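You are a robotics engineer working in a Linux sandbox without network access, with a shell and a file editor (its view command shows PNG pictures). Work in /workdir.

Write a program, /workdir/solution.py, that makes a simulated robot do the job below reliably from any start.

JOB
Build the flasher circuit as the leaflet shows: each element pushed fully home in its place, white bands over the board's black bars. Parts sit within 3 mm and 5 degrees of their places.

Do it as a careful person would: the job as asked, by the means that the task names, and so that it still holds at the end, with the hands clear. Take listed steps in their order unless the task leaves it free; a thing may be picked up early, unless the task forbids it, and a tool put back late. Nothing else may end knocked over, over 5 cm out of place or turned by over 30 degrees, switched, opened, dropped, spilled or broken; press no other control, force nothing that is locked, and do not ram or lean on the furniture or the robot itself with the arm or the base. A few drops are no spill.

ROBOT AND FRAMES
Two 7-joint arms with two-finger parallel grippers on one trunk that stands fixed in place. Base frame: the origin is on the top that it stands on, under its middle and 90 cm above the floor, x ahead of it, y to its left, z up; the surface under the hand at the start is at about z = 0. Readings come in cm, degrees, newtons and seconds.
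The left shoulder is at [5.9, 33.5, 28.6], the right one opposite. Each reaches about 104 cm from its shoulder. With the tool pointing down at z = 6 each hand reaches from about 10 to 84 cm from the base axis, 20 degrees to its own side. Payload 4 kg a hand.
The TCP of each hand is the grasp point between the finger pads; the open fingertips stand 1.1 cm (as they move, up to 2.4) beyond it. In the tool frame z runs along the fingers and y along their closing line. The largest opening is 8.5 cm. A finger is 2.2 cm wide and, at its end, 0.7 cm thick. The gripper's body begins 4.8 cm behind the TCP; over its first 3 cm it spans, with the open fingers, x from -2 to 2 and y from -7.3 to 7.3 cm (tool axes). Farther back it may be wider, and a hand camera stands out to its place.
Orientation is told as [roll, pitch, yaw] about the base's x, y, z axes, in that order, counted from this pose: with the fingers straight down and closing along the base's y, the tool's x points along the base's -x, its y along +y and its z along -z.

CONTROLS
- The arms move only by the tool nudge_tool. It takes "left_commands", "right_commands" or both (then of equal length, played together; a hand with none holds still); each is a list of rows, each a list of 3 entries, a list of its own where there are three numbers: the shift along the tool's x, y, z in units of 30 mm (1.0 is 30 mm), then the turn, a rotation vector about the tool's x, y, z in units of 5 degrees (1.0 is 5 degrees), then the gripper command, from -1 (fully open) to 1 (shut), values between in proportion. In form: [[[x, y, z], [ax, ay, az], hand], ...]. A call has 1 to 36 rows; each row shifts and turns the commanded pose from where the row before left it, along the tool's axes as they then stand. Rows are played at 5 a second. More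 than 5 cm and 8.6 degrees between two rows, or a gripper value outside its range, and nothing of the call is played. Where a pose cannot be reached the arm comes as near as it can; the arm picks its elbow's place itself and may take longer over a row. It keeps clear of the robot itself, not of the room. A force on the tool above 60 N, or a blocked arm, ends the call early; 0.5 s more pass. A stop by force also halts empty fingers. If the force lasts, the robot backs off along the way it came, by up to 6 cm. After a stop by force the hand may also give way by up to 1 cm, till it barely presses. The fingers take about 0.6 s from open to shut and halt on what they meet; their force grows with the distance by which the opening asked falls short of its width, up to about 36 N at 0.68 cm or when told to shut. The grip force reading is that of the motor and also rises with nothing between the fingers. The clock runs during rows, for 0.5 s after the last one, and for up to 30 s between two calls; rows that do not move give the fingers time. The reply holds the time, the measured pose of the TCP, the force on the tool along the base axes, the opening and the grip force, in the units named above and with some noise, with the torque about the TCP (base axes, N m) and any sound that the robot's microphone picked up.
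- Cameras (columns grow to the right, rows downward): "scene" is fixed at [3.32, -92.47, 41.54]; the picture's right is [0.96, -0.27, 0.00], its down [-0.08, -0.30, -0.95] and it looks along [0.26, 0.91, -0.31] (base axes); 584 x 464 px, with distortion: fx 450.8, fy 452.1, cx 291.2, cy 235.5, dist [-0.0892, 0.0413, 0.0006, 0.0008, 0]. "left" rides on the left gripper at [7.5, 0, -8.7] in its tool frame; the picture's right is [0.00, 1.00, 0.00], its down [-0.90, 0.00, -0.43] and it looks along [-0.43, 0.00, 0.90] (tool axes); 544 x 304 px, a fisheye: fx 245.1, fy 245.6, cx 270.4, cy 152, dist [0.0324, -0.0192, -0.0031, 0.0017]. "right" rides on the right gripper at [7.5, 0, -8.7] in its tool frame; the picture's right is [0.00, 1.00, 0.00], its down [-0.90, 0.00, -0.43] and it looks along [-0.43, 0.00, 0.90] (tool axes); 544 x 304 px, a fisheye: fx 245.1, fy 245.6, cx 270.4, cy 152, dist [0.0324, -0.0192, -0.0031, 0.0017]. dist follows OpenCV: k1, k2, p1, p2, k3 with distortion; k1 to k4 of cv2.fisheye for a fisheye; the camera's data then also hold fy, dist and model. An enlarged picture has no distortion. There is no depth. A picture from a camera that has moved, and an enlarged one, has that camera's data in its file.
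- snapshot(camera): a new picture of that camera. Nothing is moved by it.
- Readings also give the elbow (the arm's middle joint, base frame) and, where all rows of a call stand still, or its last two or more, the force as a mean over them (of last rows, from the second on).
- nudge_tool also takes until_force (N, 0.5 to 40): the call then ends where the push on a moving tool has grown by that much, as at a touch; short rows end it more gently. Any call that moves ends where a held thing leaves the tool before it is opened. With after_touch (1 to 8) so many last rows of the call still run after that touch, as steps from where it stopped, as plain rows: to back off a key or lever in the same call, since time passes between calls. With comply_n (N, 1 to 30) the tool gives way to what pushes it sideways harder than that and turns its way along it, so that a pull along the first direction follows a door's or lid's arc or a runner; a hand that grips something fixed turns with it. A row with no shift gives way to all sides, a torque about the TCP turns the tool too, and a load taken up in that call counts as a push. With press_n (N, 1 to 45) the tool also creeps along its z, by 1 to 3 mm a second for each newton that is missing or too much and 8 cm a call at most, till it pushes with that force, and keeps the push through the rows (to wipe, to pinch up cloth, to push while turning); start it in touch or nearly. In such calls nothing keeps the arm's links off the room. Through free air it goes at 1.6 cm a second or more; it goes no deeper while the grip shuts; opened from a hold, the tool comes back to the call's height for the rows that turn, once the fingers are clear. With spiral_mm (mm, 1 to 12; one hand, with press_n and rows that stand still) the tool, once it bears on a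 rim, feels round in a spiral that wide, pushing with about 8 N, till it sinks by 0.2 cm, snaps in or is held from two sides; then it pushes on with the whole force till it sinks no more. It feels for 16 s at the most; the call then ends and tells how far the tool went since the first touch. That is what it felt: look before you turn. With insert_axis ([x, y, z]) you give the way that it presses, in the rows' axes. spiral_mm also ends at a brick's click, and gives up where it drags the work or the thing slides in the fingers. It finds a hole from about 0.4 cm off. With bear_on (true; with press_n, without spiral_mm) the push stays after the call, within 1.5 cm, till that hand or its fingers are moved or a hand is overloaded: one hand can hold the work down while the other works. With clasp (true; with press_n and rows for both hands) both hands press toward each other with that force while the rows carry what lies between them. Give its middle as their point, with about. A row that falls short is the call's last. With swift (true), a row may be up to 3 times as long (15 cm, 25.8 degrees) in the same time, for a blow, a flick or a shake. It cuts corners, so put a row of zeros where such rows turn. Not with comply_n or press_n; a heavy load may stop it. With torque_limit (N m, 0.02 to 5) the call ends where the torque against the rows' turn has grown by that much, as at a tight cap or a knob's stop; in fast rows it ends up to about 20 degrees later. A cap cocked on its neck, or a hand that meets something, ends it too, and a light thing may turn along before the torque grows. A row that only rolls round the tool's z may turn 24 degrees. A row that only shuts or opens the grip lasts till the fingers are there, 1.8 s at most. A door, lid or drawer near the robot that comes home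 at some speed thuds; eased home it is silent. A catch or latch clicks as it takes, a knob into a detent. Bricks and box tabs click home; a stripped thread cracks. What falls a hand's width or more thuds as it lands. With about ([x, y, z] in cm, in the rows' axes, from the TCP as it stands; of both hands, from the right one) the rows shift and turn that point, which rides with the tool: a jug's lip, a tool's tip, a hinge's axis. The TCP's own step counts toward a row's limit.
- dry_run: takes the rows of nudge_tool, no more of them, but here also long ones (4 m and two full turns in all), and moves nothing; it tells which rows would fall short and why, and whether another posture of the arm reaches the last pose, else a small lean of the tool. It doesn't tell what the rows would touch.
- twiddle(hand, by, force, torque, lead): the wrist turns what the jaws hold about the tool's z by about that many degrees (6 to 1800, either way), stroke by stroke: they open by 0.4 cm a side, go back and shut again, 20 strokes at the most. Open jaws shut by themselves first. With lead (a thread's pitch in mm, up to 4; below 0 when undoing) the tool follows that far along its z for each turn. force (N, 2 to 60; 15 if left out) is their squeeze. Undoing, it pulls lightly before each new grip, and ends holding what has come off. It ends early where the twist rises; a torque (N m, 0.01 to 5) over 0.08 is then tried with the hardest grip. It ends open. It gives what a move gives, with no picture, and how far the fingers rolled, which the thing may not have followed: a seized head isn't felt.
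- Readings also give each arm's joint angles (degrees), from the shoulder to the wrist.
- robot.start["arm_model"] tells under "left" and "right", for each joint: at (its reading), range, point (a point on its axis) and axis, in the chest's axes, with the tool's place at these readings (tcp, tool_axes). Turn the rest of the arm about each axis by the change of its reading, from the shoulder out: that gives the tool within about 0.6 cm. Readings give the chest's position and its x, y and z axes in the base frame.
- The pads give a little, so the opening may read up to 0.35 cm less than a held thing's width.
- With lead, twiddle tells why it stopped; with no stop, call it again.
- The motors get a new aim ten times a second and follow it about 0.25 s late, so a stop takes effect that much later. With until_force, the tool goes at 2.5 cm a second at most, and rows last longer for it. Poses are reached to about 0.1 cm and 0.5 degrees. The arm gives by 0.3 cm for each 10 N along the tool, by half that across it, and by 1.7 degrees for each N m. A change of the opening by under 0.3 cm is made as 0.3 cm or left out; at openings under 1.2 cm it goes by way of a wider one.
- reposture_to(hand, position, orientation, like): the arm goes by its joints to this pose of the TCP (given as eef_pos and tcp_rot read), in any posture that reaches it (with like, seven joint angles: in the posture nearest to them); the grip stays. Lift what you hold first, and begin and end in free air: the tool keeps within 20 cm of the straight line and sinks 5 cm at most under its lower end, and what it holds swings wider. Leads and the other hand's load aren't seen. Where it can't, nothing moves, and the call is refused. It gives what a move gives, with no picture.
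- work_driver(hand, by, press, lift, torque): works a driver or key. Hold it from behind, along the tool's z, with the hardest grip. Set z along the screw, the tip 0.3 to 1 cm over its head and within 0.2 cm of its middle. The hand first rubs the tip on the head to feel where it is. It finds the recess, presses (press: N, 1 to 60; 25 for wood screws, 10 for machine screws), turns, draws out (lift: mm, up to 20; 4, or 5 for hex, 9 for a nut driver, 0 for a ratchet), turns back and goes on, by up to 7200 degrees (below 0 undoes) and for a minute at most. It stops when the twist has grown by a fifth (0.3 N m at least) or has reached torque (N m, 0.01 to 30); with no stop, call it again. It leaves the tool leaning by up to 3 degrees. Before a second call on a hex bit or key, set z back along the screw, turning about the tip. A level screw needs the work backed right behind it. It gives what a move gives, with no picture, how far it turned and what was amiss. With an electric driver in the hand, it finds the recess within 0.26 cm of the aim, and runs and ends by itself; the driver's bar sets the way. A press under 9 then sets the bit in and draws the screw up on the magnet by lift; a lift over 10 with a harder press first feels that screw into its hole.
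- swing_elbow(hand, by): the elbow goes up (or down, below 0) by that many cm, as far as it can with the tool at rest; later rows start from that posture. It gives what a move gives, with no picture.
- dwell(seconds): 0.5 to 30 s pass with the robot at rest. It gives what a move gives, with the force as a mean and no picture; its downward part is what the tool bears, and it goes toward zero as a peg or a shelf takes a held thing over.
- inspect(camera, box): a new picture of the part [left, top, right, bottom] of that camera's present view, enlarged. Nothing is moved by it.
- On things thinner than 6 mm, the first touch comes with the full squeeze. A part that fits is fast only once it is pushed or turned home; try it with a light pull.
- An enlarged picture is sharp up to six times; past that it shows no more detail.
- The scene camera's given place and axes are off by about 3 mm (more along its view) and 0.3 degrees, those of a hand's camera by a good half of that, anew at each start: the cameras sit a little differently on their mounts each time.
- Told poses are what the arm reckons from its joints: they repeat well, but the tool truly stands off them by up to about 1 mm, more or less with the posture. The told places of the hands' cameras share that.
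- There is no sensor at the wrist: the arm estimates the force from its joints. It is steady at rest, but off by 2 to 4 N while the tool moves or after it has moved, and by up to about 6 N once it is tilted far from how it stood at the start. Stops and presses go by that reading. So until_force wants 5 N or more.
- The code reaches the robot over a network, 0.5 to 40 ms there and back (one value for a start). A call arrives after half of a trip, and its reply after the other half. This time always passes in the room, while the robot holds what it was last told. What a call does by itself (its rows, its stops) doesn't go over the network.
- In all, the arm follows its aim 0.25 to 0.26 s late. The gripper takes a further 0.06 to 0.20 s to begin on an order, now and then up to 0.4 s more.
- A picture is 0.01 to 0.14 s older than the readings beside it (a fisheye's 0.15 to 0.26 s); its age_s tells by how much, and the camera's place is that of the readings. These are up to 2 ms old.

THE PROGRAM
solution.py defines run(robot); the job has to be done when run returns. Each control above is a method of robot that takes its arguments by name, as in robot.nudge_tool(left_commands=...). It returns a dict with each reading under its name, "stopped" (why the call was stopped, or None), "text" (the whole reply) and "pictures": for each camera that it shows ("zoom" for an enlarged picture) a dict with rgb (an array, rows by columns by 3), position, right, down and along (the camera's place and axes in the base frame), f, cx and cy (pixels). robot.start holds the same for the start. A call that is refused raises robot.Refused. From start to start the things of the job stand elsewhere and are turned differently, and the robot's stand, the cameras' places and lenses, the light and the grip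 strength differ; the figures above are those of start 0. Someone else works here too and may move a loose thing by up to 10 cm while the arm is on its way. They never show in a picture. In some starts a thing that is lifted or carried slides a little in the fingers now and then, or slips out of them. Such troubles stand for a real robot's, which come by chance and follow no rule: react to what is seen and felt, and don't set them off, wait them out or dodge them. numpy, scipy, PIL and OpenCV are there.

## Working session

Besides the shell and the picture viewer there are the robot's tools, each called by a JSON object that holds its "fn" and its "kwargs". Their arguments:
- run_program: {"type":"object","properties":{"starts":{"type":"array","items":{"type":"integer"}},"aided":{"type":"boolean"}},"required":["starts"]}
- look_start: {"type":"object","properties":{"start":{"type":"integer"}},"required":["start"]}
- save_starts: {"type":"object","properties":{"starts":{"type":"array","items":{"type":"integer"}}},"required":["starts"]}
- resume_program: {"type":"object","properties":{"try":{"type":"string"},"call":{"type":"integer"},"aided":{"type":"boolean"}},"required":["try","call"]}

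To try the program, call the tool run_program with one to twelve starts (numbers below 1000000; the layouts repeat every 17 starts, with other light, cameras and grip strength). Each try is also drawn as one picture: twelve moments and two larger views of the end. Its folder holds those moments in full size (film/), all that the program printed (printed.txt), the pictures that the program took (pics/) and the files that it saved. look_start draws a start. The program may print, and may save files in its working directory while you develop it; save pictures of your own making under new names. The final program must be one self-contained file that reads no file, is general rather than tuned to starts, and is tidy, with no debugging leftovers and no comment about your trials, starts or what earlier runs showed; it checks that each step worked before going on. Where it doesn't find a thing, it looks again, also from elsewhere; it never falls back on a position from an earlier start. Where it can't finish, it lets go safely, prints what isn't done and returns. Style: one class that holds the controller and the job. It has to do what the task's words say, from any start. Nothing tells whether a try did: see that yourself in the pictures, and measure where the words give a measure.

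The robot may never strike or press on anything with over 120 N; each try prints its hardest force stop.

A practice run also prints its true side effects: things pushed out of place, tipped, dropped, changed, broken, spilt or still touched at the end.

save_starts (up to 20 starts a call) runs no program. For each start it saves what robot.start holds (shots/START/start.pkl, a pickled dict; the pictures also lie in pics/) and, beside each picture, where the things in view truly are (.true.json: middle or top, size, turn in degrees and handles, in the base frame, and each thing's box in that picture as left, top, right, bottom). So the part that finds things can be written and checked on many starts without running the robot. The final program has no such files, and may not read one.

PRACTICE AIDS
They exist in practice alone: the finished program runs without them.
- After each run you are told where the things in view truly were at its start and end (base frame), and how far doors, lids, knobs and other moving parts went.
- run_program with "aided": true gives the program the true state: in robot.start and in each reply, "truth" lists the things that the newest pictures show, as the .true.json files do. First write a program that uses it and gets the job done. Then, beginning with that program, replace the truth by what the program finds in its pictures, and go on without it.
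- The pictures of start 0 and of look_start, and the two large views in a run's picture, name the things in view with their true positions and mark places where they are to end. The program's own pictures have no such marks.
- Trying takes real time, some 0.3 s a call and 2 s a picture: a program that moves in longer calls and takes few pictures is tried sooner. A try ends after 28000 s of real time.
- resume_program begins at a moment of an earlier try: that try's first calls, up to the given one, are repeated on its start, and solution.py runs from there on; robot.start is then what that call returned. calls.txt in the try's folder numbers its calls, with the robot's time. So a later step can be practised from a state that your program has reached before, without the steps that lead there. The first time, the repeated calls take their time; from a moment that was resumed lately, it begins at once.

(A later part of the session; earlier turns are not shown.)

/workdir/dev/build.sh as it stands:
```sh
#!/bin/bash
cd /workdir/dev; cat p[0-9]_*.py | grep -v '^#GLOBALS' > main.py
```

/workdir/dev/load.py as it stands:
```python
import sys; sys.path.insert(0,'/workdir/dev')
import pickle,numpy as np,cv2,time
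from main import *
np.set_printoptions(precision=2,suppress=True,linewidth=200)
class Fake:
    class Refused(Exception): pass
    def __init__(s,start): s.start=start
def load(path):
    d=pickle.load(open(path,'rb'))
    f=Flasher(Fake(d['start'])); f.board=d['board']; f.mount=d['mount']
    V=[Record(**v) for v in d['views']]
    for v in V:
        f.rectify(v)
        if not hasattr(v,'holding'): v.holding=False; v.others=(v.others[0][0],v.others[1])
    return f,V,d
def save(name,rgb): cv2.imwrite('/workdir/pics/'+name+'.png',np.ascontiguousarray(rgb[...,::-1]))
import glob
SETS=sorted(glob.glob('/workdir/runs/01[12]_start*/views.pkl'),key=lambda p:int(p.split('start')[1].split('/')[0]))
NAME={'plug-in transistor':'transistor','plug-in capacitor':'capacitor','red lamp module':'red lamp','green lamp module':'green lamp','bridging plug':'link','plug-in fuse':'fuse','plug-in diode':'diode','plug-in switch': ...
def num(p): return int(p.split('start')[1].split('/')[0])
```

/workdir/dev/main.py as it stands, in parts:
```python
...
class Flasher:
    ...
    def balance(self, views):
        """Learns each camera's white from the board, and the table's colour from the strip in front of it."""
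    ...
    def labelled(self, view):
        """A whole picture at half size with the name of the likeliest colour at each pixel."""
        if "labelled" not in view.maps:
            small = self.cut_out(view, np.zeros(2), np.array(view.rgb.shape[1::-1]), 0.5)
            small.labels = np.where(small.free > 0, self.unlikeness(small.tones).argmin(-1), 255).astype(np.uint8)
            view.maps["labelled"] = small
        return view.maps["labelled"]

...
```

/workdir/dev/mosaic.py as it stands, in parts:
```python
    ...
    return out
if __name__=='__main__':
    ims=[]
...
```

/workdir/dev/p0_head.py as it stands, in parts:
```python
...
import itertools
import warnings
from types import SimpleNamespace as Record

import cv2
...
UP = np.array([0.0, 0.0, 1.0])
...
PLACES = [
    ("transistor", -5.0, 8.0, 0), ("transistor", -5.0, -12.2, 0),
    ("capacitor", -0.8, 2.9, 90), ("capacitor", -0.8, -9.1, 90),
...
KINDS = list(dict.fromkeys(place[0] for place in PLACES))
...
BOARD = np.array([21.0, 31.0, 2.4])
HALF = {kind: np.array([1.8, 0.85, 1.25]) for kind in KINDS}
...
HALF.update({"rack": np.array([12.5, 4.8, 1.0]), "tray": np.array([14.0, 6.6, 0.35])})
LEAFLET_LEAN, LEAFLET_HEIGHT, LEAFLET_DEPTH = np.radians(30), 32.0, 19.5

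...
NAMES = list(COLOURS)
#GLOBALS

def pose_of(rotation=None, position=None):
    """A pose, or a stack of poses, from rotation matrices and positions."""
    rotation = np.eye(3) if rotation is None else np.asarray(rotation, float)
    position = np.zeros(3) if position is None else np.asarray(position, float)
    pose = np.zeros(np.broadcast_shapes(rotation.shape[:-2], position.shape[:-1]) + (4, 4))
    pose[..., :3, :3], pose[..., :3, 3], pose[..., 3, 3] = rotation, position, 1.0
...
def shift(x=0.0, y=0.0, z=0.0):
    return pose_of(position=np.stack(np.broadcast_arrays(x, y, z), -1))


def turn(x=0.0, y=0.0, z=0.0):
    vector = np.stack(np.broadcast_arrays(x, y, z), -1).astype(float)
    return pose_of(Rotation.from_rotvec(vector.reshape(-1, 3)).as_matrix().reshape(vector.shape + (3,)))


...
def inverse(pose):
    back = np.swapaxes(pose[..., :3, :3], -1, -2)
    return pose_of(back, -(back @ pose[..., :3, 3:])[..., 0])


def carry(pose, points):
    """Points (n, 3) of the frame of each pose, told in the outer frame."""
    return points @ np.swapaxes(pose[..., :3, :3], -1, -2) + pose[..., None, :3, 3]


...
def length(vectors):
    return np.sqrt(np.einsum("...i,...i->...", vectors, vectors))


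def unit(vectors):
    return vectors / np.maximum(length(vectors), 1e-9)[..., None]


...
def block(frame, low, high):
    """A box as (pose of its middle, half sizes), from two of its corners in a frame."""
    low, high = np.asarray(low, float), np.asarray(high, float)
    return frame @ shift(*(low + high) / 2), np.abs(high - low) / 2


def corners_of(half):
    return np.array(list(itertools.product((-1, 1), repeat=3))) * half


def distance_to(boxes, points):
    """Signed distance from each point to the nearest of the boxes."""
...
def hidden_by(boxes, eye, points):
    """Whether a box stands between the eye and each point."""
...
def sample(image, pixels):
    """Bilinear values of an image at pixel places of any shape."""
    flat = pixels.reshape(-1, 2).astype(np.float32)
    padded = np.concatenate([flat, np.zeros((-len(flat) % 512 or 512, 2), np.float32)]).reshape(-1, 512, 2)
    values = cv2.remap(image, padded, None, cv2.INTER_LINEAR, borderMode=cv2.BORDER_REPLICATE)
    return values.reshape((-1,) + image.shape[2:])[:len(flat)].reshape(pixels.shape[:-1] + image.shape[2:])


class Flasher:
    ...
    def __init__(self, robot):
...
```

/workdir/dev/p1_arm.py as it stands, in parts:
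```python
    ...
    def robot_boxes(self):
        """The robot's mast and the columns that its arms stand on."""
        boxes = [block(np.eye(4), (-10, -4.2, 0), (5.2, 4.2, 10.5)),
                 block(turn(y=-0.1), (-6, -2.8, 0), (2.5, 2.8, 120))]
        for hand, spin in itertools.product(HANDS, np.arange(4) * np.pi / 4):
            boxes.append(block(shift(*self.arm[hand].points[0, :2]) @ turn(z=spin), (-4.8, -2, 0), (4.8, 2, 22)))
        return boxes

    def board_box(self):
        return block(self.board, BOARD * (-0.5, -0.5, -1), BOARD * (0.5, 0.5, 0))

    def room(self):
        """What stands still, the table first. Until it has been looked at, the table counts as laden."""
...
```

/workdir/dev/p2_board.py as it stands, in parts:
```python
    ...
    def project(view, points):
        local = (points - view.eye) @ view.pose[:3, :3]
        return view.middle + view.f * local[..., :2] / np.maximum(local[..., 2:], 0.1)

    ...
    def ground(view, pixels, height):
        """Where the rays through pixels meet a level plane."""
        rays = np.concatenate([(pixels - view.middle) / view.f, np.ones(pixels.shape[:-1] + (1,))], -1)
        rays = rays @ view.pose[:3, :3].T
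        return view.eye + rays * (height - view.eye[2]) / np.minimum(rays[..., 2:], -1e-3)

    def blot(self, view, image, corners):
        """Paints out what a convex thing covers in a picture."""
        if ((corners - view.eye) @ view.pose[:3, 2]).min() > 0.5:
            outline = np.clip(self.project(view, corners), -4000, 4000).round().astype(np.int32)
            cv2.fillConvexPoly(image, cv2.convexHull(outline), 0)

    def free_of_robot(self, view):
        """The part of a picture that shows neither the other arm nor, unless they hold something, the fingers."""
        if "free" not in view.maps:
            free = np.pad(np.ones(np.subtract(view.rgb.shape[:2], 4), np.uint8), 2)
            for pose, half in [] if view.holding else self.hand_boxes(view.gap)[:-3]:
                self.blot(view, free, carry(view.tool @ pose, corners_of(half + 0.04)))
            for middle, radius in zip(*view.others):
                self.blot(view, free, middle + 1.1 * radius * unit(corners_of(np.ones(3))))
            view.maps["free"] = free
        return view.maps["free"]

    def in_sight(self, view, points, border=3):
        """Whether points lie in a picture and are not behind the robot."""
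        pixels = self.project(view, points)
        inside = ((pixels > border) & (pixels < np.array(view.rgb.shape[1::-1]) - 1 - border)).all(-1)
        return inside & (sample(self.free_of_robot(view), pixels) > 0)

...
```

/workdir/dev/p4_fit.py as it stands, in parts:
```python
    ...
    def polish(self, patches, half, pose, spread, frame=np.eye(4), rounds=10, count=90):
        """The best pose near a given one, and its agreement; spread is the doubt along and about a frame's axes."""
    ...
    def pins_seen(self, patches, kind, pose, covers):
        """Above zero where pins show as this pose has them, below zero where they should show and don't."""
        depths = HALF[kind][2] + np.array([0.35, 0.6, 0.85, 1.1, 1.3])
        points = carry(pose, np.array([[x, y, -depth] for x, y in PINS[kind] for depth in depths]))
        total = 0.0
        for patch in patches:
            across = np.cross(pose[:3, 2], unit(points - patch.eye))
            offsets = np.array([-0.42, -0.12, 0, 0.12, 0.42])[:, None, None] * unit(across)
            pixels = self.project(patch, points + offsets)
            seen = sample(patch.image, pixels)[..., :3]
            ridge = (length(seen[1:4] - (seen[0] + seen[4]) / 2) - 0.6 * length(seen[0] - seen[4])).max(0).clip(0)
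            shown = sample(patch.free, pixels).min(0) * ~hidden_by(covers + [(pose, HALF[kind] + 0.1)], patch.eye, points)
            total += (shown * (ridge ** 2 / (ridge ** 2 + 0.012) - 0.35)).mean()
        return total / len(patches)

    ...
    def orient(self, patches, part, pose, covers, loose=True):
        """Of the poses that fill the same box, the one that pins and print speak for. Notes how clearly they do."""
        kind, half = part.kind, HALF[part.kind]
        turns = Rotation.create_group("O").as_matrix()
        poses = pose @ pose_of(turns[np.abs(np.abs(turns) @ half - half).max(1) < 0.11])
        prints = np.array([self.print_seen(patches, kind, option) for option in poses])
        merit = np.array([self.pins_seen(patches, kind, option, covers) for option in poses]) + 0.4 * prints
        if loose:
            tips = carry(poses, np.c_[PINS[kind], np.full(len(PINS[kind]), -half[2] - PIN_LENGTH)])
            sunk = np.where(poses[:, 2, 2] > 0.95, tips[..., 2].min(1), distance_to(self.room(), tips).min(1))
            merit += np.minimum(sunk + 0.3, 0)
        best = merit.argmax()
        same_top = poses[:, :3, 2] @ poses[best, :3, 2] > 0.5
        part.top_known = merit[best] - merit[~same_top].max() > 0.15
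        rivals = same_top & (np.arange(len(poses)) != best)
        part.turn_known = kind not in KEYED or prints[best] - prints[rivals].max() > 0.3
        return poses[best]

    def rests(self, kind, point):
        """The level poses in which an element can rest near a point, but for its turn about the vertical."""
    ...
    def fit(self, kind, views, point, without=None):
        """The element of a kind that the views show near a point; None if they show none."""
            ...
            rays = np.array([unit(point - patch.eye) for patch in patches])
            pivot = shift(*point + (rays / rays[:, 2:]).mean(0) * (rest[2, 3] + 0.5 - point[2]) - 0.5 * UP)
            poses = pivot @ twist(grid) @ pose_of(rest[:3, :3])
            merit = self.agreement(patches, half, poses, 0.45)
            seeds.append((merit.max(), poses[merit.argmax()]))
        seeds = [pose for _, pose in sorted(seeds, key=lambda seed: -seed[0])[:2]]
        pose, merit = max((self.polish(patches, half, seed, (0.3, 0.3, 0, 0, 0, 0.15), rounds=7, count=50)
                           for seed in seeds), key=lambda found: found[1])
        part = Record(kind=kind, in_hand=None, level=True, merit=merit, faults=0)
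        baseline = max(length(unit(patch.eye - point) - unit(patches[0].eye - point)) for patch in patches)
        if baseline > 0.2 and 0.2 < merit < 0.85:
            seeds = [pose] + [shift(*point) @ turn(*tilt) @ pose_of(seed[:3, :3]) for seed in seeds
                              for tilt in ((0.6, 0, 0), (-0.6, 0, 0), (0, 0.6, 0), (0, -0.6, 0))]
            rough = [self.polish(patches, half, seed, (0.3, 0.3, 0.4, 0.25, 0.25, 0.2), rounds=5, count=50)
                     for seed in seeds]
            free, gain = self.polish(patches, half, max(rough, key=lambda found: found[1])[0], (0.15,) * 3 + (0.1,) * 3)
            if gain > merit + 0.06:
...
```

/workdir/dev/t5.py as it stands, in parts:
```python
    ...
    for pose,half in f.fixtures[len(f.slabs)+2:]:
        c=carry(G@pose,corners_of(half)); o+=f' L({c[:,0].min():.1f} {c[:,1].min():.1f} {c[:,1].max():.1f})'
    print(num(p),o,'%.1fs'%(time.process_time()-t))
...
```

View /workdir/pics/a.png

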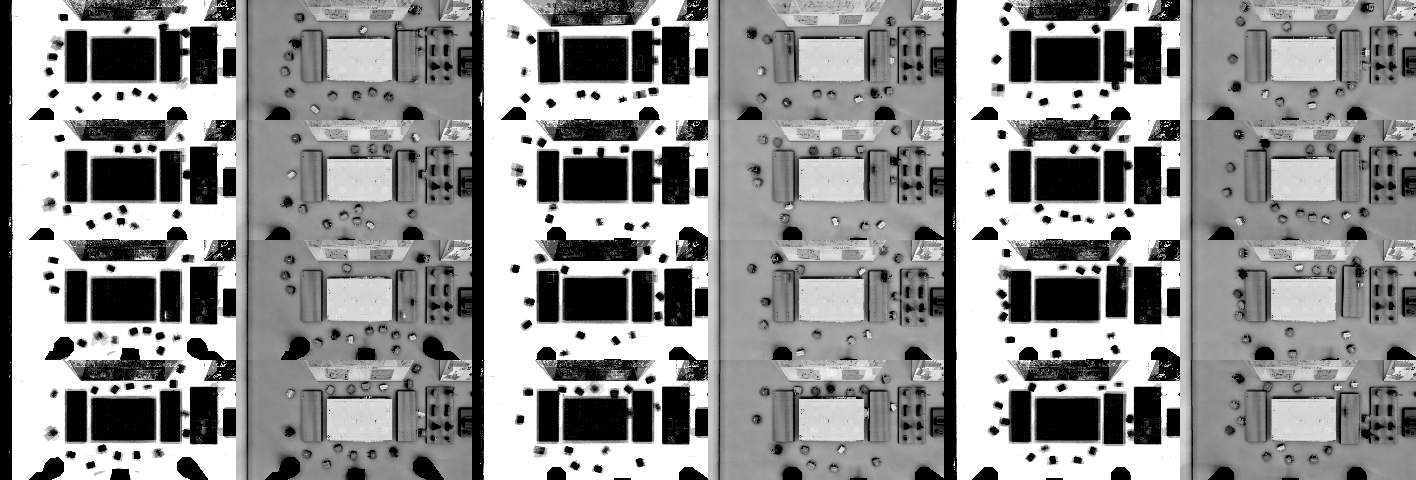

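```bash
cd /workdir/dev; cat > p5_scene.py <<'EOF'

    # ---- what stands on the table ----

    def from_above(self, views, points, read):
        """The mean of what the views show at points of the room, and whether any of them sees each."""
        total, count = np.zeros((2,) + points.shape[:-1], np.float32)
        for view in views:
            small, shown = self.labelled(view), self.in_sight(view, points)
            total[shown] += sample(np.float32(read(small)), self.project(small, points[shown]))
            count += shown
        return total / np.maximum(count, 1), count > 0

    def find_fixtures(self, views):
        """Finds the racks, the other kit's tray, the leaflets and the walls."""
        step, floor = 0.5, self.board @ shift(z=-BOARD[2])
        xs, ys = np.arange(-30, 30, step), np.arange(-56, 62, step)
        grid = carry(floor, np.stack(np.meshgrid(xs, ys, [0.0], indexing="ij"), -1)[:, :, 0])
        wood, _ = self.from_above(views, grid + 1.5 * UP, lambda small: small.labels == NAMES.index("wood"))
        table, _ = self.from_above(views, grid, lambda small: small.labels == NAMES.index("table"))
        bright, seen = self.from_above(views, grid, lambda small: small.tones[..., 2])

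        self.slabs, fixtures = [], []
        for kind in ("tray", "rack", "rack"):
            half, options = HALF[kind], []
            for spin in np.radians(np.arange(-40, 41, 5)):
                window = np.mgrid[-18:18.1:step, -18:18.1:step].transpose(1, 2, 0) @ turn(z=spin)[:2, :2]
                beyond = (np.abs(window) - half[:2]).max(-1)
                inner, outer = np.abs(beyond + 1) < 1, np.abs(beyond - 1) < 1
                match = cv2.filter2D(wood, -1, inner / inner.sum() - outer / outer.sum(), borderType=cv2.BORDER_CONSTANT)
                row, column = np.unravel_index(match.argmax(), match.shape)
                options.append((match.max(), floor @ shift(xs[row], ys[column], half[2]) @ turn(z=spin)))
            merit, pose = max(options, key=lambda option: option[0])
            if merit > 0.5:
                patches = self.patches(views, kind, pose[:3, 3], [self.board_box()], detail=10.0, most=8)
                pose = self.polish(patches, half, pose, (0.3, 0.3, 0, 0, 0, 0.03), count=50)[0]
                wood[distance_to([(pose, half)], grid) < 1] = 0
                self.slabs.append((pose, half))
                if kind == "tray":
                    fixtures += [block(pose, (-13.2, -6.6, 0), (13.2, 4.4, 5.2)), block(pose, (-14, -60, 0), (14, -1.5, 14))]

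        rise = np.clip(np.roll(bright, -1, 0) - np.roll(bright, 1, 0), -0.1, 0.25) * seen * np.roll(seen, -1, 0)
        row = np.where(xs > BOARD[0] / 2 + 2, rise[:, np.abs(ys) < BOARD[1] / 2].mean(1), -1).argmax()
        edge = np.pad((rise[row - 1:row + 2].max(0) - 0.12) * seen[row], int(LEAFLET[1] / step))
        for _ in range(2):
            match = ndimage.uniform_filter1d(edge, int(LEAFLET[1] / step), mode="constant")
            middle = ys[0] - LEAFLET[1] + step * match.argmax()
            if match.max() > 0.01:
                frame = floor @ shift(xs[row] - step / 2, middle) @ turn(y=LEAFLET_LEAN)
                fixtures.append(block(frame, (0, -LEAFLET[1] / 2 - 0.7, 0), (12, LEAFLET[1] / 2 + 0.7, LEAFLET[2])))
                edge[np.abs(np.arange(len(edge)) - match.argmax()) * step < LEAFLET[1] / 2 + 3] = -0.1
        self.fixtures = self.slabs + fixtures + [block(floor, (xs[row] + LEAFLET[0], -199, 0), (199, 199, 199))]

        bare = (np.median(table[np.abs(xs) < 15], 0) > 0.6) | (ys < 42)
        self.wall = max(self.wall, grid[len(xs) // 2, np.argmin(np.r_[bare[:-1], False]), 1] - 1.0)

    def blobs(self, view):
        """Where a view shows patches of an element's colour and about its size: kinds and middles."""
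        small, found = self.labelled(view), []
        for kind in KINDS:
            mask = (small.labels == NAMES.index(kind)).astype(np.uint8)
            if kind == "link":
                self.blot(small, mask, carry(self.board_box()[0], corners_of(BOARD / 2 + 0.1)))
            density = small.f / length(view.eye - self.ground(small, small.middle, 1.5))
            brush = np.ones((max(2, int(0.4 * density)),) * 2, np.uint8)
            mask = cv2.morphologyEx(cv2.morphologyEx(mask, cv2.MORPH_CLOSE, brush), cv2.MORPH_OPEN, brush)
            for contour in cv2.findContours(mask, cv2.RETR_EXTERNAL, cv2.CHAIN_APPROX_SIMPLE)[0]:
                outline = self.ground(small, cv2.convexHull(contour)[:, 0].astype(float), 1.7)[:, :2].astype(np.float32)
                area = cv2.contourArea(outline) / HALF[kind].prod() ** (2 / 3)
                if 1.4 < area < 16:
                    point = np.r_[cv2.minAreaRect(outline)[0], 1.7]
                    sight = point + np.outer(np.arange(0, 4, 0.25), (view.eye - point) / (view.eye[2] - point[2]))
                    clear = distance_to(self.slabs + [self.board_box()], sight - 1.6 * UP) > 0
                    point = sight[len(clear) - np.argmin(np.r_[clear[::-1], False]) if clear[-1] else 0]
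                    others = [box for box in self.room()[1:] if box[0][2, 3] + box[1][2] > 3]
                    if not hidden_by(others, view.eye, point[None])[0]:
                        found.append(Record(kind=kind, point=point, eye=view.eye))
        return found

    def recognise(self, views, near=None, within=99.0):
        """Renews the list of loose elements, for all of the table or within a distance of a point."""
        def concerned(point):
            return near is None or length((point - near)[:2]) < within

        placed = [place.part for place in self.places if place.part is not None]
        old = [part for part in self.parts if part not in placed and part.pose is not None and concerned(part.pose[:3, 3])]
        self.parts = [part for part in self.parts if all(part is not other for other in old)]
        blobs = [blob for view in views for blob in self.blobs(view) if concerned(blob.point)]
        points, kinds = np.reshape([blob.point for blob in blobs], (-1, 3)), np.array([blob.kind for blob in blobs])
        together = (length(points[:, None] - points) < 1.7) & (kinds[:, None] == kinds)
        open_ones = distance_to([(part.pose, HALF[part.kind]) for part in self.parts if part.pose is not None], points) > 0.4
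        found = []
        while open_ones.any():
            group = together[((together & open_ones).sum(1) * open_ones).argmax()] & open_ones
            open_ones &= ~group
            part = self.fit(str(kinds[group][0]), views, np.median(points[group], 0))
            if part is not None and part.merit > 0.4:
                found.append(part)
                if part.merit > 0.7:
                    open_ones &= distance_to([(part.pose, HALF[part.kind])], points) > 0.5
        for part in sorted(found, key=lambda part: -part.merit):
            bodies = [(other.pose, HALF[other.kind]) for other in self.parts if other.pose is not None]
            if distance_to(bodies, part.pose[None, :3, 3])[0] > 0.4:
                self.parts.append(part)
EOF
python3 - <<'EOF'
s=open('/workdir/dev/p0_head.py').read()
s=s.replace("LEAFLET_LEAN, LEAFLET_HEIGHT, LEAFLET_DEPTH = np.radians(30), 32.0, 19.5","LEAFLET, LEAFLET_LEAN = (19.5, 42.0, 32.0), np.radians(30)")
s=s.replace("from types import SimpleNamespace as Record\n","")
s=s.replace("#GLOBALS\n","#GLOBALS\n\nclass Record:\n    def __init__(self, **fields):\n        self.__dict__.update(fields)\n\n") if False else s.replace("import warnings\n","import warnings\nfrom types import SimpleNamespace as Record\n")
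open('/workdir/dev/p0_head.py','w').write(s)
s=open('/workdir/dev/p5_scene.py').read()
s=s.replace('''        placed = [place.part for place in self.places if place.part is not None]
        old = [part for part in self.parts if part not in placed and part.pose is not None and concerned(part.pose[:3, 3])]
        self.parts = [part for part in self.parts if all(part is not other for other in old)]
''','''        self.parts = [part for part in self.parts if part.seated or part.pose is None or not concerned(part.pose[:3, 3])]
''')
open('/workdir/dev/p5_scene.py','w').write(s)
s=open('/workdir/dev/p4_fit.py').read()
s=s.replace("level=True, merit=merit, faults=0)","level=True, seated=False, merit=merit)")
open('/workdir/dev/p4_fit.py','w').write(s)
s=open('/workdir/dev/p2_board.py').read()
s=s.replace('''            view.maps["free"] = free
''','''            for pose, half in self.robot_boxes():
                for height in np.arange(2 - half[2], min(half[2], 40 - half[2]), 4.0):
                    self.blot(view, free, carry(pose @ shift(z=height), corners_of(np.r_[half[:2], 2.0])))
            view.maps["free"] = free
''')
open('/workdir/dev/p2_board.py','w').write(s)
EOF
./build.sh; cat > t6.py <<'EOF'
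from load import *
def truth_pose_err(part,e):
    P=part.pose; k=part.kind; half=HALF[k]
    off=0.75-(0.25 if 'lamp' in k else 0)
    c=P[:3,3]-P[:3,2]*off
    tilt=np.degrees(np.arccos(P[2,2])); yaw=np.degrees(np.arctan2(P[1,0],P[0,0]))
    per=90 if k=='transistor' else 180
    return c-e['centre'],(yaw-e['yaw']+per/2)%per-per/2,tilt-e['tilt']
def compare(f,d,verbose=False):
    left=list(f.parts); E=[]; out=[]
    for e in d['truth']:
        c=[p for p in left if p.kind==NAME[e['name']] and np.linalg.norm(p.pose[:3,3]-e['centre'])<2.5]
        if not c: out.append(f"  MISSING {e['name']} {e['centre']} tilt {e['tilt']}"); continue
        p=min(c,key=lambda p:np.linalg.norm(p.pose[:3,3]-e['centre'])); left=[q for q in left if q is not p]
        dp,dy,dt=truth_pose_err(p,e); E.append((np.linalg.norm(dp),abs(dy),p.merit))
        if verbose or np.linalg.norm(dp)>0.25 or abs(dy)>4 or abs(dt)>4 or not p.top_known or p.merit<0.6 or (e['tilt']==0 and not p.turn_known):
            out.append(f"  {p.kind} {e['centre']} tilt {e['tilt']} dp {dp} dyaw {dy:.0f} dtilt {dt:.0f} merit {p.merit:.2f} lvl {p.level} top {p.top_known} turn {p.turn_known} v{p.views}")
    for p in left: out.append(f"  EXTRA {p.kind} {p.pose[:3,3]} merit {p.merit:.2f} v{p.views}")
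    return np.array(E),out
def one(p):
    cv2.setNumThreads(1)
    f,V,d=load(p); S=V[:d['n']]; f.balance(S); t=time.process_time()
    f.find_fixtures(S); G=inverse(f.board@shift(z=-2.4)); t1=time.process_time()
    o=''
    for pose,half in f.fixtures[len(f.slabs)+2:-1]:
        c=carry(G@pose,corners_of(half)); o+=f' L({c[:,0].min():.1f} {c[:,1].min():.1f} {c[:,1].max():.1f})'
    f.recognise(S); E,out=compare(f,d)
    pickle.dump(dict(parts=f.parts,fixtures=f.fixtures,slabs=f.slabs,wall=f.wall,white=f.white,colours=f.colours),open(p.replace('views','scene'),'wb'))
    return '\n'.join([f"{num(p)} {o} wall {f.wall-f.board[1,3]:.1f} cpu {t1-t:.1f} {time.process_time()-t1:.1f} med {np.median(E,0)}"]+out)
if __name__=='__main__':
    from multiprocessing import Pool
    S=[p for p in SETS if len(sys.argv)<2 or str(num(p)) in sys.argv[1:]]
    for r in Pool(2).map(one,S): print(r)
EOF
export OMP_NUM_THREADS=1 OPENBLAS_NUM_THREADS=1; time python3 t6.py
```

```text
17  L(18.8 -21.7 21.7) L(18.8 -82.7 -39.3) wall 55.0 cpu 2.0 8.6 med [0.18 0.55 0.87]
  transistor [42.3, 24.6, 2.0] tilt 0 dp [ 0.26 -0.02 -0.29] dyaw -0 dtilt 2 merit 0.86 lvl False top False turn True v4
  transistor [58.7, -33.3, 2.0] tilt 0 dp [-0.08  0.18  0.06] dyaw 1 dtilt 5 merit 0.85 lvl False top True turn True v4
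  yellow resistor [16.9, 7.2, 0.9] tilt 90 dp [0.11 0.05 0.04] dyaw -0 dtilt -7 merit 0.89 lvl False top True turn True v4
  yellow resistor [48.1, -37.6, 0.9] tilt 93 dp [ 0.01 -0.05  0.37] dyaw 2 dtilt 11 merit 0.87 lvl False top True turn True v4
  link [24.0, -34.1, 2.2] tilt 0 dp [-0.11  0.09  0.  ] dyaw 0 dtilt 0 merit 0.85 lvl True top False turn True v4
  link [49.4, -8.0, 0.9] tilt 90 dp [ 0.04  0.04 -0.19] dyaw -1 dtilt -5 merit 0.83 lvl False top True turn True v4
  link [9.6, 15.7, 0.9] tilt 90 dp [ 0.52 -0.38  0.4 ] dyaw -2 dtilt 69 merit 0.80 lvl False top False turn True v3
  fuse [36.6, 28.3, 0.9] tilt 90 dp [ 0.28 -0.06 -0.05] dyaw -2 dtilt 0 merit 0.88 lvl True top True turn True v4
  switch [28.5, 30.7, 0.9] tilt 90 dp [ 0.14  0.17 -0.23] dyaw -0 dtilt 4 merit 0.83 lvl False top True turn True v4
  EXTRA blue resistor [ 37.32 -42.68   2.15] merit 0.70 v4
  EXTRA red lamp [ 39.79 -42.29   2.71] merit 0.70 v4
  EXTRA yellow resistor [ 47.4  -43.14   1.82] merit 0.63 v4
  EXTRA switch [0.75 4.24 1.1 ] merit 0.63 v2
  EXTRA diode [ -7.   -74.35   0.85] merit 0.60 v1
  EXTRA link [ 54.46 -48.32   1.01] merit 0.55 v4
  EXTRA diode [ -7.11 -41.12   0.22] merit 0.55 v2
  EXTRA link [54.74  7.65  1.11] merit 0.51 v4
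  EXTRA diode [ -6.91 -58.28   0.85] merit 0.49 v1
  EXTRA link [ 54.38 -21.75   1.49] merit 0.46 v4
20  L(16.8 -20.2 23.2) L(16.8 -75.2 -31.8) wall 55.0 cpu 2.0 9.4 med [0.32 0.87 0.87]
  transistor [47.4, 32.2, 2.0] tilt 0 dp [0.23 1.22 0.2 ] dyaw -1 dtilt 89 merit 0.64 lvl False top True turn False v4
  transistor [17.6, -27.7, 2.0] tilt 0 dp [-0.21  0.08 -0.21] dyaw -1 dtilt 6 merit 0.77 lvl False top True turn True v4
  capacitor [44.2, 25.5, 0.9] tilt 90 dp [ 0.06  0.33 -0.05] dyaw -1 dtilt -0 merit 0.93 lvl True top True turn True v4
  blue resistor [16.9, 0.4, 0.9] tilt 90 dp [-0.16  0.03 -0.32] dyaw 1 dtilt 5 merit 0.90 lvl False top True turn True v4
  red lamp [12.8, 15.8, 0.9] tilt 90 dp [-0.13  0.38 -0.47] dyaw -2 dtilt 9 merit 0.90 lvl False top True turn True v4
  link [15.5, -19.5, 0.9] tilt 90 dp [-0.11 -0.14 -0.35] dyaw 2 dtilt -10 merit 0.84 lvl False top True turn True v4
  link [28.5, 27.4, 0.9] tilt 90 dp [ 0.04  0.25 -0.25] dyaw -1 dtilt -9 merit 0.83 lvl False top True turn True v4
  fuse [39.1, 13.8, 2.5] tilt 0 dp [-0.01  0.18  1.49] dyaw 0 dtilt 172 merit 0.86 lvl False top True turn True v4
  switch [45.3, 14.0, 2.5] tilt 0 dp [-0.01  0.07  1.32] dyaw 0 dtilt 170 merit 0.70 lvl False top False turn True v4
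  EXTRA blue resistor [ 37.6  -42.32   2.71] merit 0.73 v4
  EXTRA red lamp [ 40.22 -42.53   2.27] merit 0.71 v4
  EXTRA diode [ -6.36 -74.3    1.25] merit 0.67 v1
  EXTRA yellow resistor [ 47.49 -43.25   1.99] merit 0.63 v4
  EXTRA diode [ -6.35 -54.92   1.25] merit 0.57 v1
  EXTRA diode [ -6.71 -58.65   0.85] merit 0.56 v1
  EXTRA diode [ 24.67 -43.13   1.38] merit 0.51 v4
  EXTRA switch [1.45 4.46 1.71] merit 0.49 v2
  EXTRA diode [ -7.3  -37.4    0.85] merit 0.47 v1
  EXTRA transistor [33.98  9.91  0.26] merit 0.42 v4
21  L(19.3 -21.7 21.7) L(19.3 -83.2 -39.8) wall 55.0 cpu 2.2 7.3 med [0.18 0.64 0.9 ]
  transistor [20.8, 26.4, 2.0] tilt 0 dp [-0.17 -0.07  1.19] dyaw -1 dtilt 176 merit 0.88 lvl False top True turn False v4
  transistor [59.7, -36.7, 2.0] tilt 0 dp [ 0.04 -0.07  1.5 ] dyaw 1 dtilt nan merit 0.89 lvl True top False turn False v3
  yellow resistor [31.2, -36.6, 0.9] tilt 90 dp [0.12 0.01 0.4 ] dyaw 0 dtilt 3 merit 0.94 lvl False top True turn True v4
  link [11.3, -10.9, 0.9] tilt 90 dp [-0.27 -0.12 -0.  ] dyaw -1 dtilt 10 merit 0.83 lvl False top True turn True v4
  link [17.6, 12.8, 0.9] tilt 90 dp [ 0.04 -0.06 -0.05] dyaw 0 dtilt 0 merit 0.71 lvl True top False turn True v4
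  EXTRA red lamp [ 40.07 -42.29   2.84] merit 0.71 v4
  EXTRA blue resistor [ 37.81 -42.34   2.83] merit 0.71 v4
  EXTRA link [ 0.25 34.3   0.95] merit 0.69 v1
  EXTRA link [ 54.68 -48.53   1.14] merit 0.61 v4
  EXTRA diode [ -5.85 -74.56   1.25] merit 0.58 v1
  EXTRA link [ 54.56 -21.25   1.28] merit 0.56 v4
  EXTRA green lamp [ 55.65 -53.54   1.8 ] merit 0.51 v1
  EXTRA diode [ -6.06 -57.6    1.25] merit 0.45 v1
24  L(18.8 -21.7 21.7) L(18.8 -83.2 -39.8) wall 55.0 cpu 2.1 8.2 med [0.13 0.45 0.87]
  transistor [23.2, 28.5, 2.0] tilt 0 dp [ 0.16 -0.07  0.  ] dyaw -1 dtilt 0 merit 0.78 lvl True top False turn True v4
  transistor [45.5, -32.3, 2.5] tilt 0 dp [-0.19  0.11  1.5 ] dyaw -1 dtilt 180 merit 0.80 lvl True top True turn False v4
  link [54.9, -33.9, 0.9] tilt 90 dp [ 0.06 -0.08 -0.25] dyaw -1 dtilt -6 merit 0.86 lvl False top True turn True v4
  EXTRA blue resistor [ 37.45 -42.32   2.74] merit 0.71 v4
  EXTRA red lamp [ 39.6  -43.14   1.47] merit 0.70 v4
  EXTRA link [ 54.24 -48.29   1.87] merit 0.65 v4
  EXTRA diode [ 25.52 -42.25   2.66] merit 0.53 v4
  EXTRA diode [ -7.09 -74.43   1.25] merit 0.51 v1
  EXTRA transistor [ 34.59 -21.58   3.78] merit 0.41 v4
  EXTRA diode [ -7.06 -58.55   0.85] merit 0.40 v1
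  EXTRA diode [ -7.94 -37.87   1.25] merit 0.40 v1
25  L(18.8 -21.7 21.7) L(18.8 -83.2 -39.8) wall 55.0 cpu 2.1 10.1 med [0.14 0.64 0.87]
  transistor [39.1, 50.3, 2.0] tilt 0 dp [-0.01  0.12 -0.21] dyaw -1 dtilt 2 merit 0.75 lvl False top False turn True v4
  transistor [43.6, -17.1, 1.9] tilt 66 dp [-0.03 -0.08 -0.26] dyaw -1 dtilt 0 merit 0.78 lvl False top True turn False v4
  yellow resistor [48.9, -0.9, 0.9] tilt 90 dp [-0.17 -0.09  0.21] dyaw 1 dtilt 4 merit 0.93 lvl False top True turn True v4
  link [14.1, 11.0, 0.9] tilt 90 dp [-0.22 -0.04 -0.29] dyaw -0 dtilt -10 merit 0.87 lvl False top True turn True v4
  EXTRA blue resistor [ 37.24 -23.28   1.4 ] merit 0.82 v4
  EXTRA red lamp [ 39.97 -22.35   2.7 ] merit 0.71 v4
  EXTRA link [ 54.43 -28.45   1.67] merit 0.66 v4
  EXTRA yellow resistor [ 47.51 -23.17   1.83] merit 0.64 v4
  EXTRA link [ 1.48 32.01  1.8 ] merit 0.59 v3
  EXTRA diode [ -5.94 -57.48   1.8 ] merit 0.59 v1
  EXTRA diode [ 25.36 -22.5    2.67] merit 0.51 v4
  EXTRA diode [ -5.75 -17.37   1.75] merit 0.47 v3
  EXTRA diode [ -5.72 -34.47   2.02] merit 0.45 v2
  EXTRA diode [ -8.71 -18.01   1.77] merit 0.45 v3
  EXTRA transistor [44.56 10.38  4.74] merit 0.44 v4
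  EXTRA link [ 59.85 -27.12   1.31] merit 0.43 v2
  EXTRA link [ -6.35 -64.07   0.85] merit 0.40 v1
26  L(19.2 -21.2 22.2) L(19.2 -83.2 -39.8) wall 55.0 cpu 2.1 7.6 med [0.14 0.39 0.9 ]
  transistor [51.5, 12.3, 1.8] tilt 90 dp [ 0.14  0.02 -0.18] dyaw 28 dtilt -3 merit 0.78 lvl False top True turn False v4
  red lamp [56.7, 25.3, 0.9] tilt 90 dp [0.02 0.02 1.05] dyaw 1 dtilt 85 merit 1.02 lvl False top True turn False v4
  link [14.3, 24.1, 0.9] tilt 90 dp [-0.06  0.07 -0.31] dyaw -1 dtilt -10 merit 0.85 lvl False top True turn True v4
  EXTRA red lamp [ 40.14 -43.13   1.35] merit 0.84 v4
  EXTRA blue resistor [ 37.4  -43.12   1.39] merit 0.82 v4
  EXTRA diode [ -6.28 -74.17   0.85] merit 0.69 v1
  EXTRA yellow resistor [ 47.55 -43.15   2.12] merit 0.64 v4
  EXTRA link [ 54.63 -48.77   0.9 ] merit 0.59 v3
  EXTRA diode [ -6.38 -58.28   0.85] merit 0.57 v1
  EXTRA green lamp [ 55.45 -53.22   1.8 ] merit 0.52 v1
  EXTRA diode [ -7.6  -37.45   1.25] merit 0.51 v1
  EXTRA switch [18.63 48.87  1.86] merit 0.44 v4
27  L(18.8 -21.7 21.7) L(18.8 -83.2 -39.8) wall 55.0 cpu 1.8 6.8 med [0.26 0.92 0.86]
  transistor [12.0, 14.9, 2.0] tilt 0 dp [-0.21 -0.05 -0.24] dyaw -1 dtilt 2 merit 0.81 lvl False top True turn True v4
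  transistor [49.5, -26.9, 2.0] tilt 0 dp [ 0.27 -0.18  1.2 ] dyaw 2 dtilt 174 merit 0.83 lvl False top False turn False v4
  capacitor [4.7, -14.5, 0.9] tilt 90 dp [-0.15 -0.   -0.31] dyaw 1 dtilt -5 merit 0.91 lvl False top True turn False v4
  yellow resistor [8.7, 23.5, 0.9] tilt 90 dp [ 0.05 -0.07  0.18] dyaw 1 dtilt -4 merit 0.85 lvl False top True turn True v4
  yellow resistor [40.5, -17.1, 2.5] tilt 0 dp [ 0.12 -0.11  1.5 ] dyaw 1 dtilt 180 merit 0.86 lvl True top False turn True v4
  red lamp [14.2, -1.5, 0.9] tilt 90 dp [ 0.06 -0.09 -0.2 ] dyaw 1 dtilt -5 merit 0.93 lvl False top True turn False v4
  green lamp [28.1, -22.3, 2.8] tilt 0 dp [ 0.11 -0.13 -0.05] dyaw 1 dtilt 0 merit 0.95 lvl True top False turn True v4
  link [21.9, -17.1, 2.2] tilt 0 dp [-0.01 -0.14  1.3 ] dyaw 0 dtilt 170 merit 0.78 lvl False top False turn True v4
  link [11.5, -22.6, 0.9] tilt 90 dp [-0.02 -0.18 -0.28] dyaw -1 dtilt -7 merit 0.69 lvl False top True turn True v4
  fuse [33.9, 37.6, 0.9] tilt 90 dp [-0.33  0.   -0.05] dyaw 1 dtilt -0 merit 0.95 lvl True top True turn True v4
  diode [15.1, -8.3, 0.9] tilt 90 dp [ 0.1  -0.06 -0.27] dyaw 3 dtilt -4 merit 0.86 lvl False top True turn False v4
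  EXTRA yellow resistor [ 42.65 -33.3    2.13] merit 0.63 v4
  EXTRA diode [ 20.6  -32.82   2.33] merit 0.53 v4
  EXTRA link [49.72 10.31  1.64] merit 0.52 v4
  EXTRA link [ 49.73 -38.92   0.95] merit 0.51 v3
28  L(18.8 -21.7 21.7) L(18.7 -83.2 -39.8) wall 55.0 cpu 1.7 7.7 med [0.09 0.67 0.87]
  transistor [54.5, 34.5, 2.0] tilt 0 dp [ 0.11 -0.09 -0.  ] dyaw 0 dtilt nan merit 0.85 lvl True top False turn True v4
  transistor [45.5, -17.3, 2.5] tilt 0 dp [ 0.01 -0.04  1.  ] dyaw 0 dtilt nan merit 0.86 lvl True top False turn False v4
  link [17.1, -9.0, 0.9] tilt 90 dp [ 0.01  0.01 -0.04] dyaw -0 dtilt -11 merit 0.87 lvl False top True turn True v4
  fuse [49.6, 24.3, 0.9] tilt 90 dp [ 0.08 -0.07  0.12] dyaw -1 dtilt 5 merit 0.95 lvl False top True turn True v4
  switch [45.5, 29.1, 2.5] tilt 0 dp [ 0.08  0.13 -0.22] dyaw 1 dtilt 5 merit 0.87 lvl False top True turn True v4
  EXTRA switch [-6.47 -5.33  1.43] merit 0.77 v2
  EXTRA switch [0.68 4.05 1.8 ] merit 0.63 v4
  EXTRA link [ 54.48 -33.62   1.06] merit 0.56 v4
  EXTRA diode [ -6.7  -60.73   0.85] merit 0.54 v1
  EXTRA switch [44.48  9.24  0.99] merit 0.44 v4
  EXTRA diode [ 23.46 -28.99   1.25] merit 0.42 v4
  EXTRA transistor [30.13 -6.75  4.56] merit 0.42 v4
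  EXTRA diode [ -6.86 -22.26   1.25] merit 0.41 v3
29  L(19.2 -21.7 21.7) L(19.2 -83.2 -39.8) wall 55.0 cpu 2.0 9.5 med [0.16 0.53 0.92]
  transistor [47.1, 42.9, 2.3] tilt 16 dp [ 0.07 -0.04 -0.19] dyaw 2 dtilt -2 merit 0.86 lvl False top False turn False v4
  transistor [47.8, -13.5, 2.5] tilt 0 dp [-0.03 -0.03 -0.15] dyaw 1 dtilt 2 merit 0.82 lvl False top False turn True v4
  link [16.5, -7.7, 0.9] tilt 90 dp [-0.14 -0.1  -0.04] dyaw -0 dtilt 6 merit 0.86 lvl False top True turn True v4
  link [41.6, -13.3, 2.2] tilt 0 dp [-0.16 -0.13  1.5 ] dyaw -0 dtilt 180 merit 0.92 lvl True top False turn True v4
  EXTRA blue resistor [ 37.6  -22.34   2.76] merit 0.69 v4
  EXTRA red lamp [ 39.54 -23.04   1.92] merit 0.66 v4
  EXTRA yellow resistor [ 47.48 -23.3    1.99] merit 0.64 v4
  EXTRA link [ 54.4  -28.66   1.7 ] merit 0.63 v4
  EXTRA diode [ -6.09 -58.57   0.85] merit 0.51 v1
  EXTRA green lamp [ 55.44 -33.52   1.8 ] merit 0.49 v1
  EXTRA diode [ -8.88 -17.29   1.95] merit 0.48 v3
  EXTRA diode [ -7.03 -17.64   0.85] merit 0.46 v3
  EXTRA link [48.74 44.58  2.  ] merit 0.42 v4
  EXTRA diode [ -8.58 -31.84   3.04] merit 0.41 v3
30  L(18.8 -21.2 22.2) L(18.8 -83.2 -39.8) wall 55.0 cpu 1.9 6.6 med [0.15 0.92 0.89]
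  transistor [13.6, -19.0, 1.8] tilt 90 dp [ 0.11 -0.08 -0.08] dyaw 1 dtilt 5 merit 0.79 lvl False top True turn False v4
  EXTRA switch [0.97 3.53 0.05] merit 0.64 v2
  EXTRA yellow resistor [ 42.5  -38.17   2.19] merit 0.64 v4
  EXTRA link [ 49.47 -43.71   1.74] merit 0.63 v3
  EXTRA link [49.92  6.5   1.8 ] merit 0.52 v4
  EXTRA link [ 49.51 -17.14   1.34] merit 0.50 v4
  EXTRA diode [ 20.39 -37.4    1.25] merit 0.45 v4
  EXTRA transistor [35.34 13.51  5.13] merit 0.42 v4
  EXTRA transistor [30.33 13.98  4.7 ] merit 0.40 v4
31  L(19.2 -21.7 21.7) L(19.2 -83.2 -39.8) wall 55.0 cpu 1.9 11.2 med [0.24 0.75 0.87]
  transistor [19.6, 39.7, 2.0] tilt 0 dp [-0.21  0.13  1.05] dyaw 2 dtilt 176 merit 0.76 lvl False top True turn False v4
  transistor [49.6, 13.8, 2.0] tilt 0 dp [ 0.08 -0.05  1.23] dyaw -1 dtilt 178 merit 0.79 lvl False top False turn False v4
  capacitor [10.8, 12.0, 0.9] tilt 90 dp [-0.12 -0.   -0.37] dyaw 0 dtilt -4 merit 0.99 lvl False top True turn False v4
  blue resistor [48.8, 46.5, 0.9] tilt 90 dp [-0.39  0.01  0.63] dyaw 1 dtilt 56 merit 0.97 lvl False top True turn True v4
  link [41.1, -17.2, 0.9] tilt 90 dp [ 0.02 -0.15  0.28] dyaw 0 dtilt 6 merit 0.88 lvl False top True turn True v4
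  link [37.7, -3.8, 1.4] tilt 40 dp [0.   0.84 1.39] dyaw -0 dtilt 111 merit 0.88 lvl False top False turn True v4
  diode [48.4, 4.1, 0.9] tilt 90 dp [ 0.14 -0.04  0.07] dyaw 0 dtilt 4 merit 0.93 lvl False top True turn True v4
  EXTRA link [ 1.61 31.33  1.09] merit 0.74 v3
  EXTRA diode [ -6.07 -58.02   1.25] merit 0.61 v1
  EXTRA yellow resistor [ 47.45 -22.94   2.57] merit 0.61 v4
  EXTRA link [ 54.62 -28.49   1.05] merit 0.57 v4
  EXTRA diode [ -7.13 -18.43   0.83] merit 0.53 v3
  EXTRA red lamp [ 40.15 -22.25   2.54] merit 0.52 v4
  EXTRA green lamp [ 55.4  -33.48   1.8 ] merit 0.51 v1
  EXTRA diode [ -6.14 -15.62   1.8 ] merit 0.50 v4
  EXTRA diode [ -9.11 -32.1    2.12] merit 0.49 v3
  EXTRA diode [ -6.32 -21.55   0.76] merit 0.48 v3
  EXTRA diode [ 25.72 -22.37   2.62] merit 0.48 v4
  EXTRA transistor [42.15 -3.36  1.52] merit 0.46 v4
  EXTRA switch [30.97 68.86  2.05] merit 0.45 v2
  EXTRA transistor [35.83 28.83  4.19] merit 0.41 v4
32  L(18.8 -21.7 21.7) L(18.7 -82.7 -39.3) wall 54.5 cpu 1.7 8.0 med [0.16 0.4  0.91]
  transistor [54.5, 24.7, 2.0] tilt 0 dp [-0.09 -0.22  1.5 ] dyaw -1 dtilt 180 merit 0.83 lvl True top False turn False v4
  yellow resistor [34.2, 24.3, 0.9] tilt 90 dp [ 0.02 -0.31  0.14] dyaw 0 dtilt -3 merit 0.90 lvl False top True turn True v4
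  fuse [16.4, 12.1, 0.9] tilt 90 dp [ 0.09 -0.11  0.27] dyaw -0 dtilt -1 merit 0.96 lvl False top True turn True v4
  switch [42.2, 27.4, 0.9] tilt 90 dp [ 0.04 -0.35 -0.05] dyaw 0 dtilt 0 merit 0.78 lvl True top True turn True v4
  EXTRA red lamp [ 39.8  -42.23   2.84] merit 0.71 v4
  EXTRA blue resistor [ 37.32 -42.89   2.01] merit 0.69 v4
  EXTRA link [ 54.32 -48.51   1.65] merit 0.68 v4
  EXTRA link [ 54.45 -21.09   1.13] merit 0.59 v4
  EXTRA diode [ -6.59 -59.62   0.85] merit 0.59 v1
  EXTRA diode [ -6.33 -76.34   1.25] merit 0.52 v1
  EXTRA link [54.68  1.29  2.1 ] merit 0.52 v4
  EXTRA diode [ 25.16 -42.24   2.73] merit 0.48 v4
  EXTRA link [54.57 -4.84  1.37] merit 0.46 v4
  EXTRA diode [ -6.47 -54.46   0.85] merit 0.46 v1/workdir/dev/t6.py:6: RuntimeWarning: invalid value encountered in arccos
  tilt=np.degrees(np.arccos(P[2,2])); yaw=np.degrees(np.arctan2(P[1,0],P[0,0]))
/workdir/dev/t6.py:6: RuntimeWarning: invalid value encountered in arccos
  tilt=np.degrees(np.arccos(P[2,2])); yaw=np.degrees(np.arctan2(P[1,0],P[0,0]))

real	1m6.658s
user	2m5.957s
sys	0m1.176s
```

```bash
cd /workdir/dev; python3 - <<'EOF'
s=open('p4_fit.py').read()
a=s.index("        part = Record(kind=kind, in_hand=None"); 
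s=s[:a]+'''        part = Record(kind=kind, in_hand=None, level=True, seated=False, merit=merit)
        baseline = max(length(unit(patch.eye - point) - unit(patches[0].eye - point)) for patch in patches)
        if baseline > 0.2 and 0.25 < merit < 0.88:
            free, gain = self.polish(patches, half, pose, (0.2, 0.2, 0.3, 0.15, 0.15, 0.1), rounds=7, count=60)
            if gain < 0.8:
                tilts = turn(*0.6 * np.array([[1, -1, 0, 0], [0, 0, 1, -1], [0, 0, 0, 0]]))
                rough = [self.polish(patches, half, pose_of(tilt[:3, :3] @ seed[:3, :3], seed[:3, 3]),
                                     (0.3, 0.3, 0.4, 0.25, 0.25, 0.2), rounds=5, count=50)
                         for seed in seeds for tilt in tilts]
                rough = max(rough, key=lambda found: found[1])[0]
                free, gain = max((free, gain), self.polish(patches, half, rough, (0.15,) * 3 + (0.1,) * 3),
                                 key=lambda found: found[1])
            if gain > merit + 0.06:
                pose, part.merit = self.levelled(kind, free), gain
                part.level = pose is not free
                if part.level:
                    pose = self.polish(patches, half, pose, (0.1, 0.1, 0, 0, 0, 0.05), rounds=5, count=40)[0]
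        part.pose = self.orient(patches, part, pose, covers)
        part.stereo = baseline > 0.2
        return part

    def levelled(self, kind, pose):
        """The level resting pose that is nearly this one, or else the pose itself."""
        axis = np.abs(pose[2, :3]).argmax()
        upward = pose[:3, axis] * np.sign(pose[2, axis])
        heights = np.array([rest[2, 3] for rest in self.rests(kind, pose[:3, 3])
                            if abs(np.abs(rest[2, :3]) @ HALF[kind] - HALF[kind][axis]) < 0.11])
        height = heights[np.abs(heights - pose[2, 3]).argmin()]
        if upward[2] < np.cos(np.radians(12.5)) or abs(height - pose[2, 3]) > 0.5:
            return pose
        return pose_of(turn(*np.cross(upward, UP))[:3, :3] @ pose[:3, :3], np.r_[pose[:2, 3], height])
'''
s=s.replace('''            total += (shown * (ridge ** 2 / (ridge ** 2 + 0.012) - 0.35)).mean()
''','''            total += (shown * length(across) ** 2 * (ridge ** 2 / (ridge ** 2 + 0.012) - 0.35)).mean()
''')
s=s.replace('''            merit += np.minimum(sunk + 0.3, 0)
''','''            afloat = distance_to(self.room(), pose[None, :3, 3])[0] > half[2] + 0.7
            merit += np.minimum(sunk + 0.4, 0) - (0.1 + 0.3 * afloat) * (poses[:, 2, 2] < -0.8)
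''')
open('p4_fit.py','w').write(s)
s=open('p5_scene.py').read()
s=s.replace('''                    others = [box for box in self.room()[1:] if box[0][2, 3] + box[1][2] > 3]
                    if not hidden_by(others, view.eye, point[None])[0]:
''','''                    if point[0] > 0 and not hidden_by(self.tall_things(), view.eye, point[None])[0]:
''')
s=s.replace('''    def blobs(self, view):''','''    def tall_things(self):
        return [box for box in self.room() if box[0][2, 3] + box[1][2] > 3]

    def blobs(self, view):''')
s=s.replace('''            if part is not None and part.merit > 0.4:
''','''            if part is not None and part.merit > 0.5 and distance_to(self.tall_things(), part.pose[None, :3, 3])[0] > 0.6:
''')
s=s.replace('''        open_ones = distance_to([(part.pose, HALF[part.kind]) for part in self.parts if part.pose is not None], points) > 0.4
''','''        open_ones = distance_to([(part.pose, HALF[part.kind]) for part in self.parts if part.pose is not None], points) > 0.4
        open_ones &= distance_to(self.tall_things(), points) > 0.3
''')
open('p5_scene.py','w').write(s)
s=open('t6.py').read()
s=s.replace("np.arccos(P[2,2])","np.arccos(np.clip(P[2,2],-1,1))").replace("v{p.views}","s{p.stereo:d}").replace("np.linalg.norm(dp)>0.25 or abs(dy)>4 or abs(dt)>4 or not p.top_known or p.merit<0.6 or (e['tilt']==0 and not p.turn_known)","np.linalg.norm(dp)>0.45 or abs(dy)>5 or abs(dt)>8 or p.merit<0.6")
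s=s.replace('''{o} wall {f.wall-f.board[1,3]:.1f} ''','')
open('t6.py','w').write(s)
EOF
./build.sh; export OMP_NUM_THREADS=1 OPENBLAS_NUM_THREADS=1; python3 t6.py | cut -c1-150
```

```text
17 cpu 2.1 6.0 med [0.17 0.34 0.87]
20 cpu 1.9 5.7 med [0.12 0.67 0.87]
21 cpu 2.4 6.0 med [0.17 0.45 0.89]
24 cpu 2.1 5.5 med [0.11 0.47 0.87]
25 cpu 1.8 5.4 med [0.13 0.5  0.89]
  transistor [39.1, 50.3, 2.0] tilt 0 dp [0.28 0.98 0.19] dyaw 0 dtilt 80 merit 0.68 lvl False top False turn False s1
  EXTRA transistor [44.21 10.74  1.54] merit 0.57 s1
26 cpu 1.8 4.0 med [0.13 0.62 0.88]
  transistor [51.5, 12.3, 1.8] tilt 90 dp [ 0.03 -0.02 -0.  ] dyaw 17 dtilt -0 merit 0.79 lvl True top True turn False s1
  red lamp [56.7, 25.3, 0.9] tilt 90 dp [0.07 0.42 0.05] dyaw 89 dtilt 2 merit 0.85 lvl False top True turn False s1
27 cpu 2.1 7.0 med [0.21 0.87 0.85]
  transistor [12.0, 14.9, 2.0] tilt 0 dp [ 0.01 -0.42 -0.2 ] dyaw -19 dtilt 90 merit 0.70 lvl True top False turn False s1
28 cpu 1.9 4.3 med [0.1  0.63 0.89]
  transistor [45.5, -17.3, 2.5] tilt 0 dp [ 0.01 -0.04 -0.5 ] dyaw 0 dtilt 0 merit 0.86 lvl True top True turn True s1
29 cpu 1.8 5.2 med [0.14 0.54 0.92]
30 cpu 1.8 5.5 med [0.14 0.72 0.89]
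31 cpu 1.8 5.0 med [0.17 0.94 0.89]
  transistor [19.6, 39.7, 2.0] tilt 0 dp [-1.24  0.31 -0.2 ] dyaw 2 dtilt 90 merit 0.72 lvl True top False turn False s1
  link [37.7, -3.8, 1.4] tilt 40 dp [-0.    1.31  0.85] dyaw 1 dtilt 64 merit 0.83 lvl False top False turn True s1
32 cpu 1.9 5.6 med [0.15 0.45 0.9 ]
```

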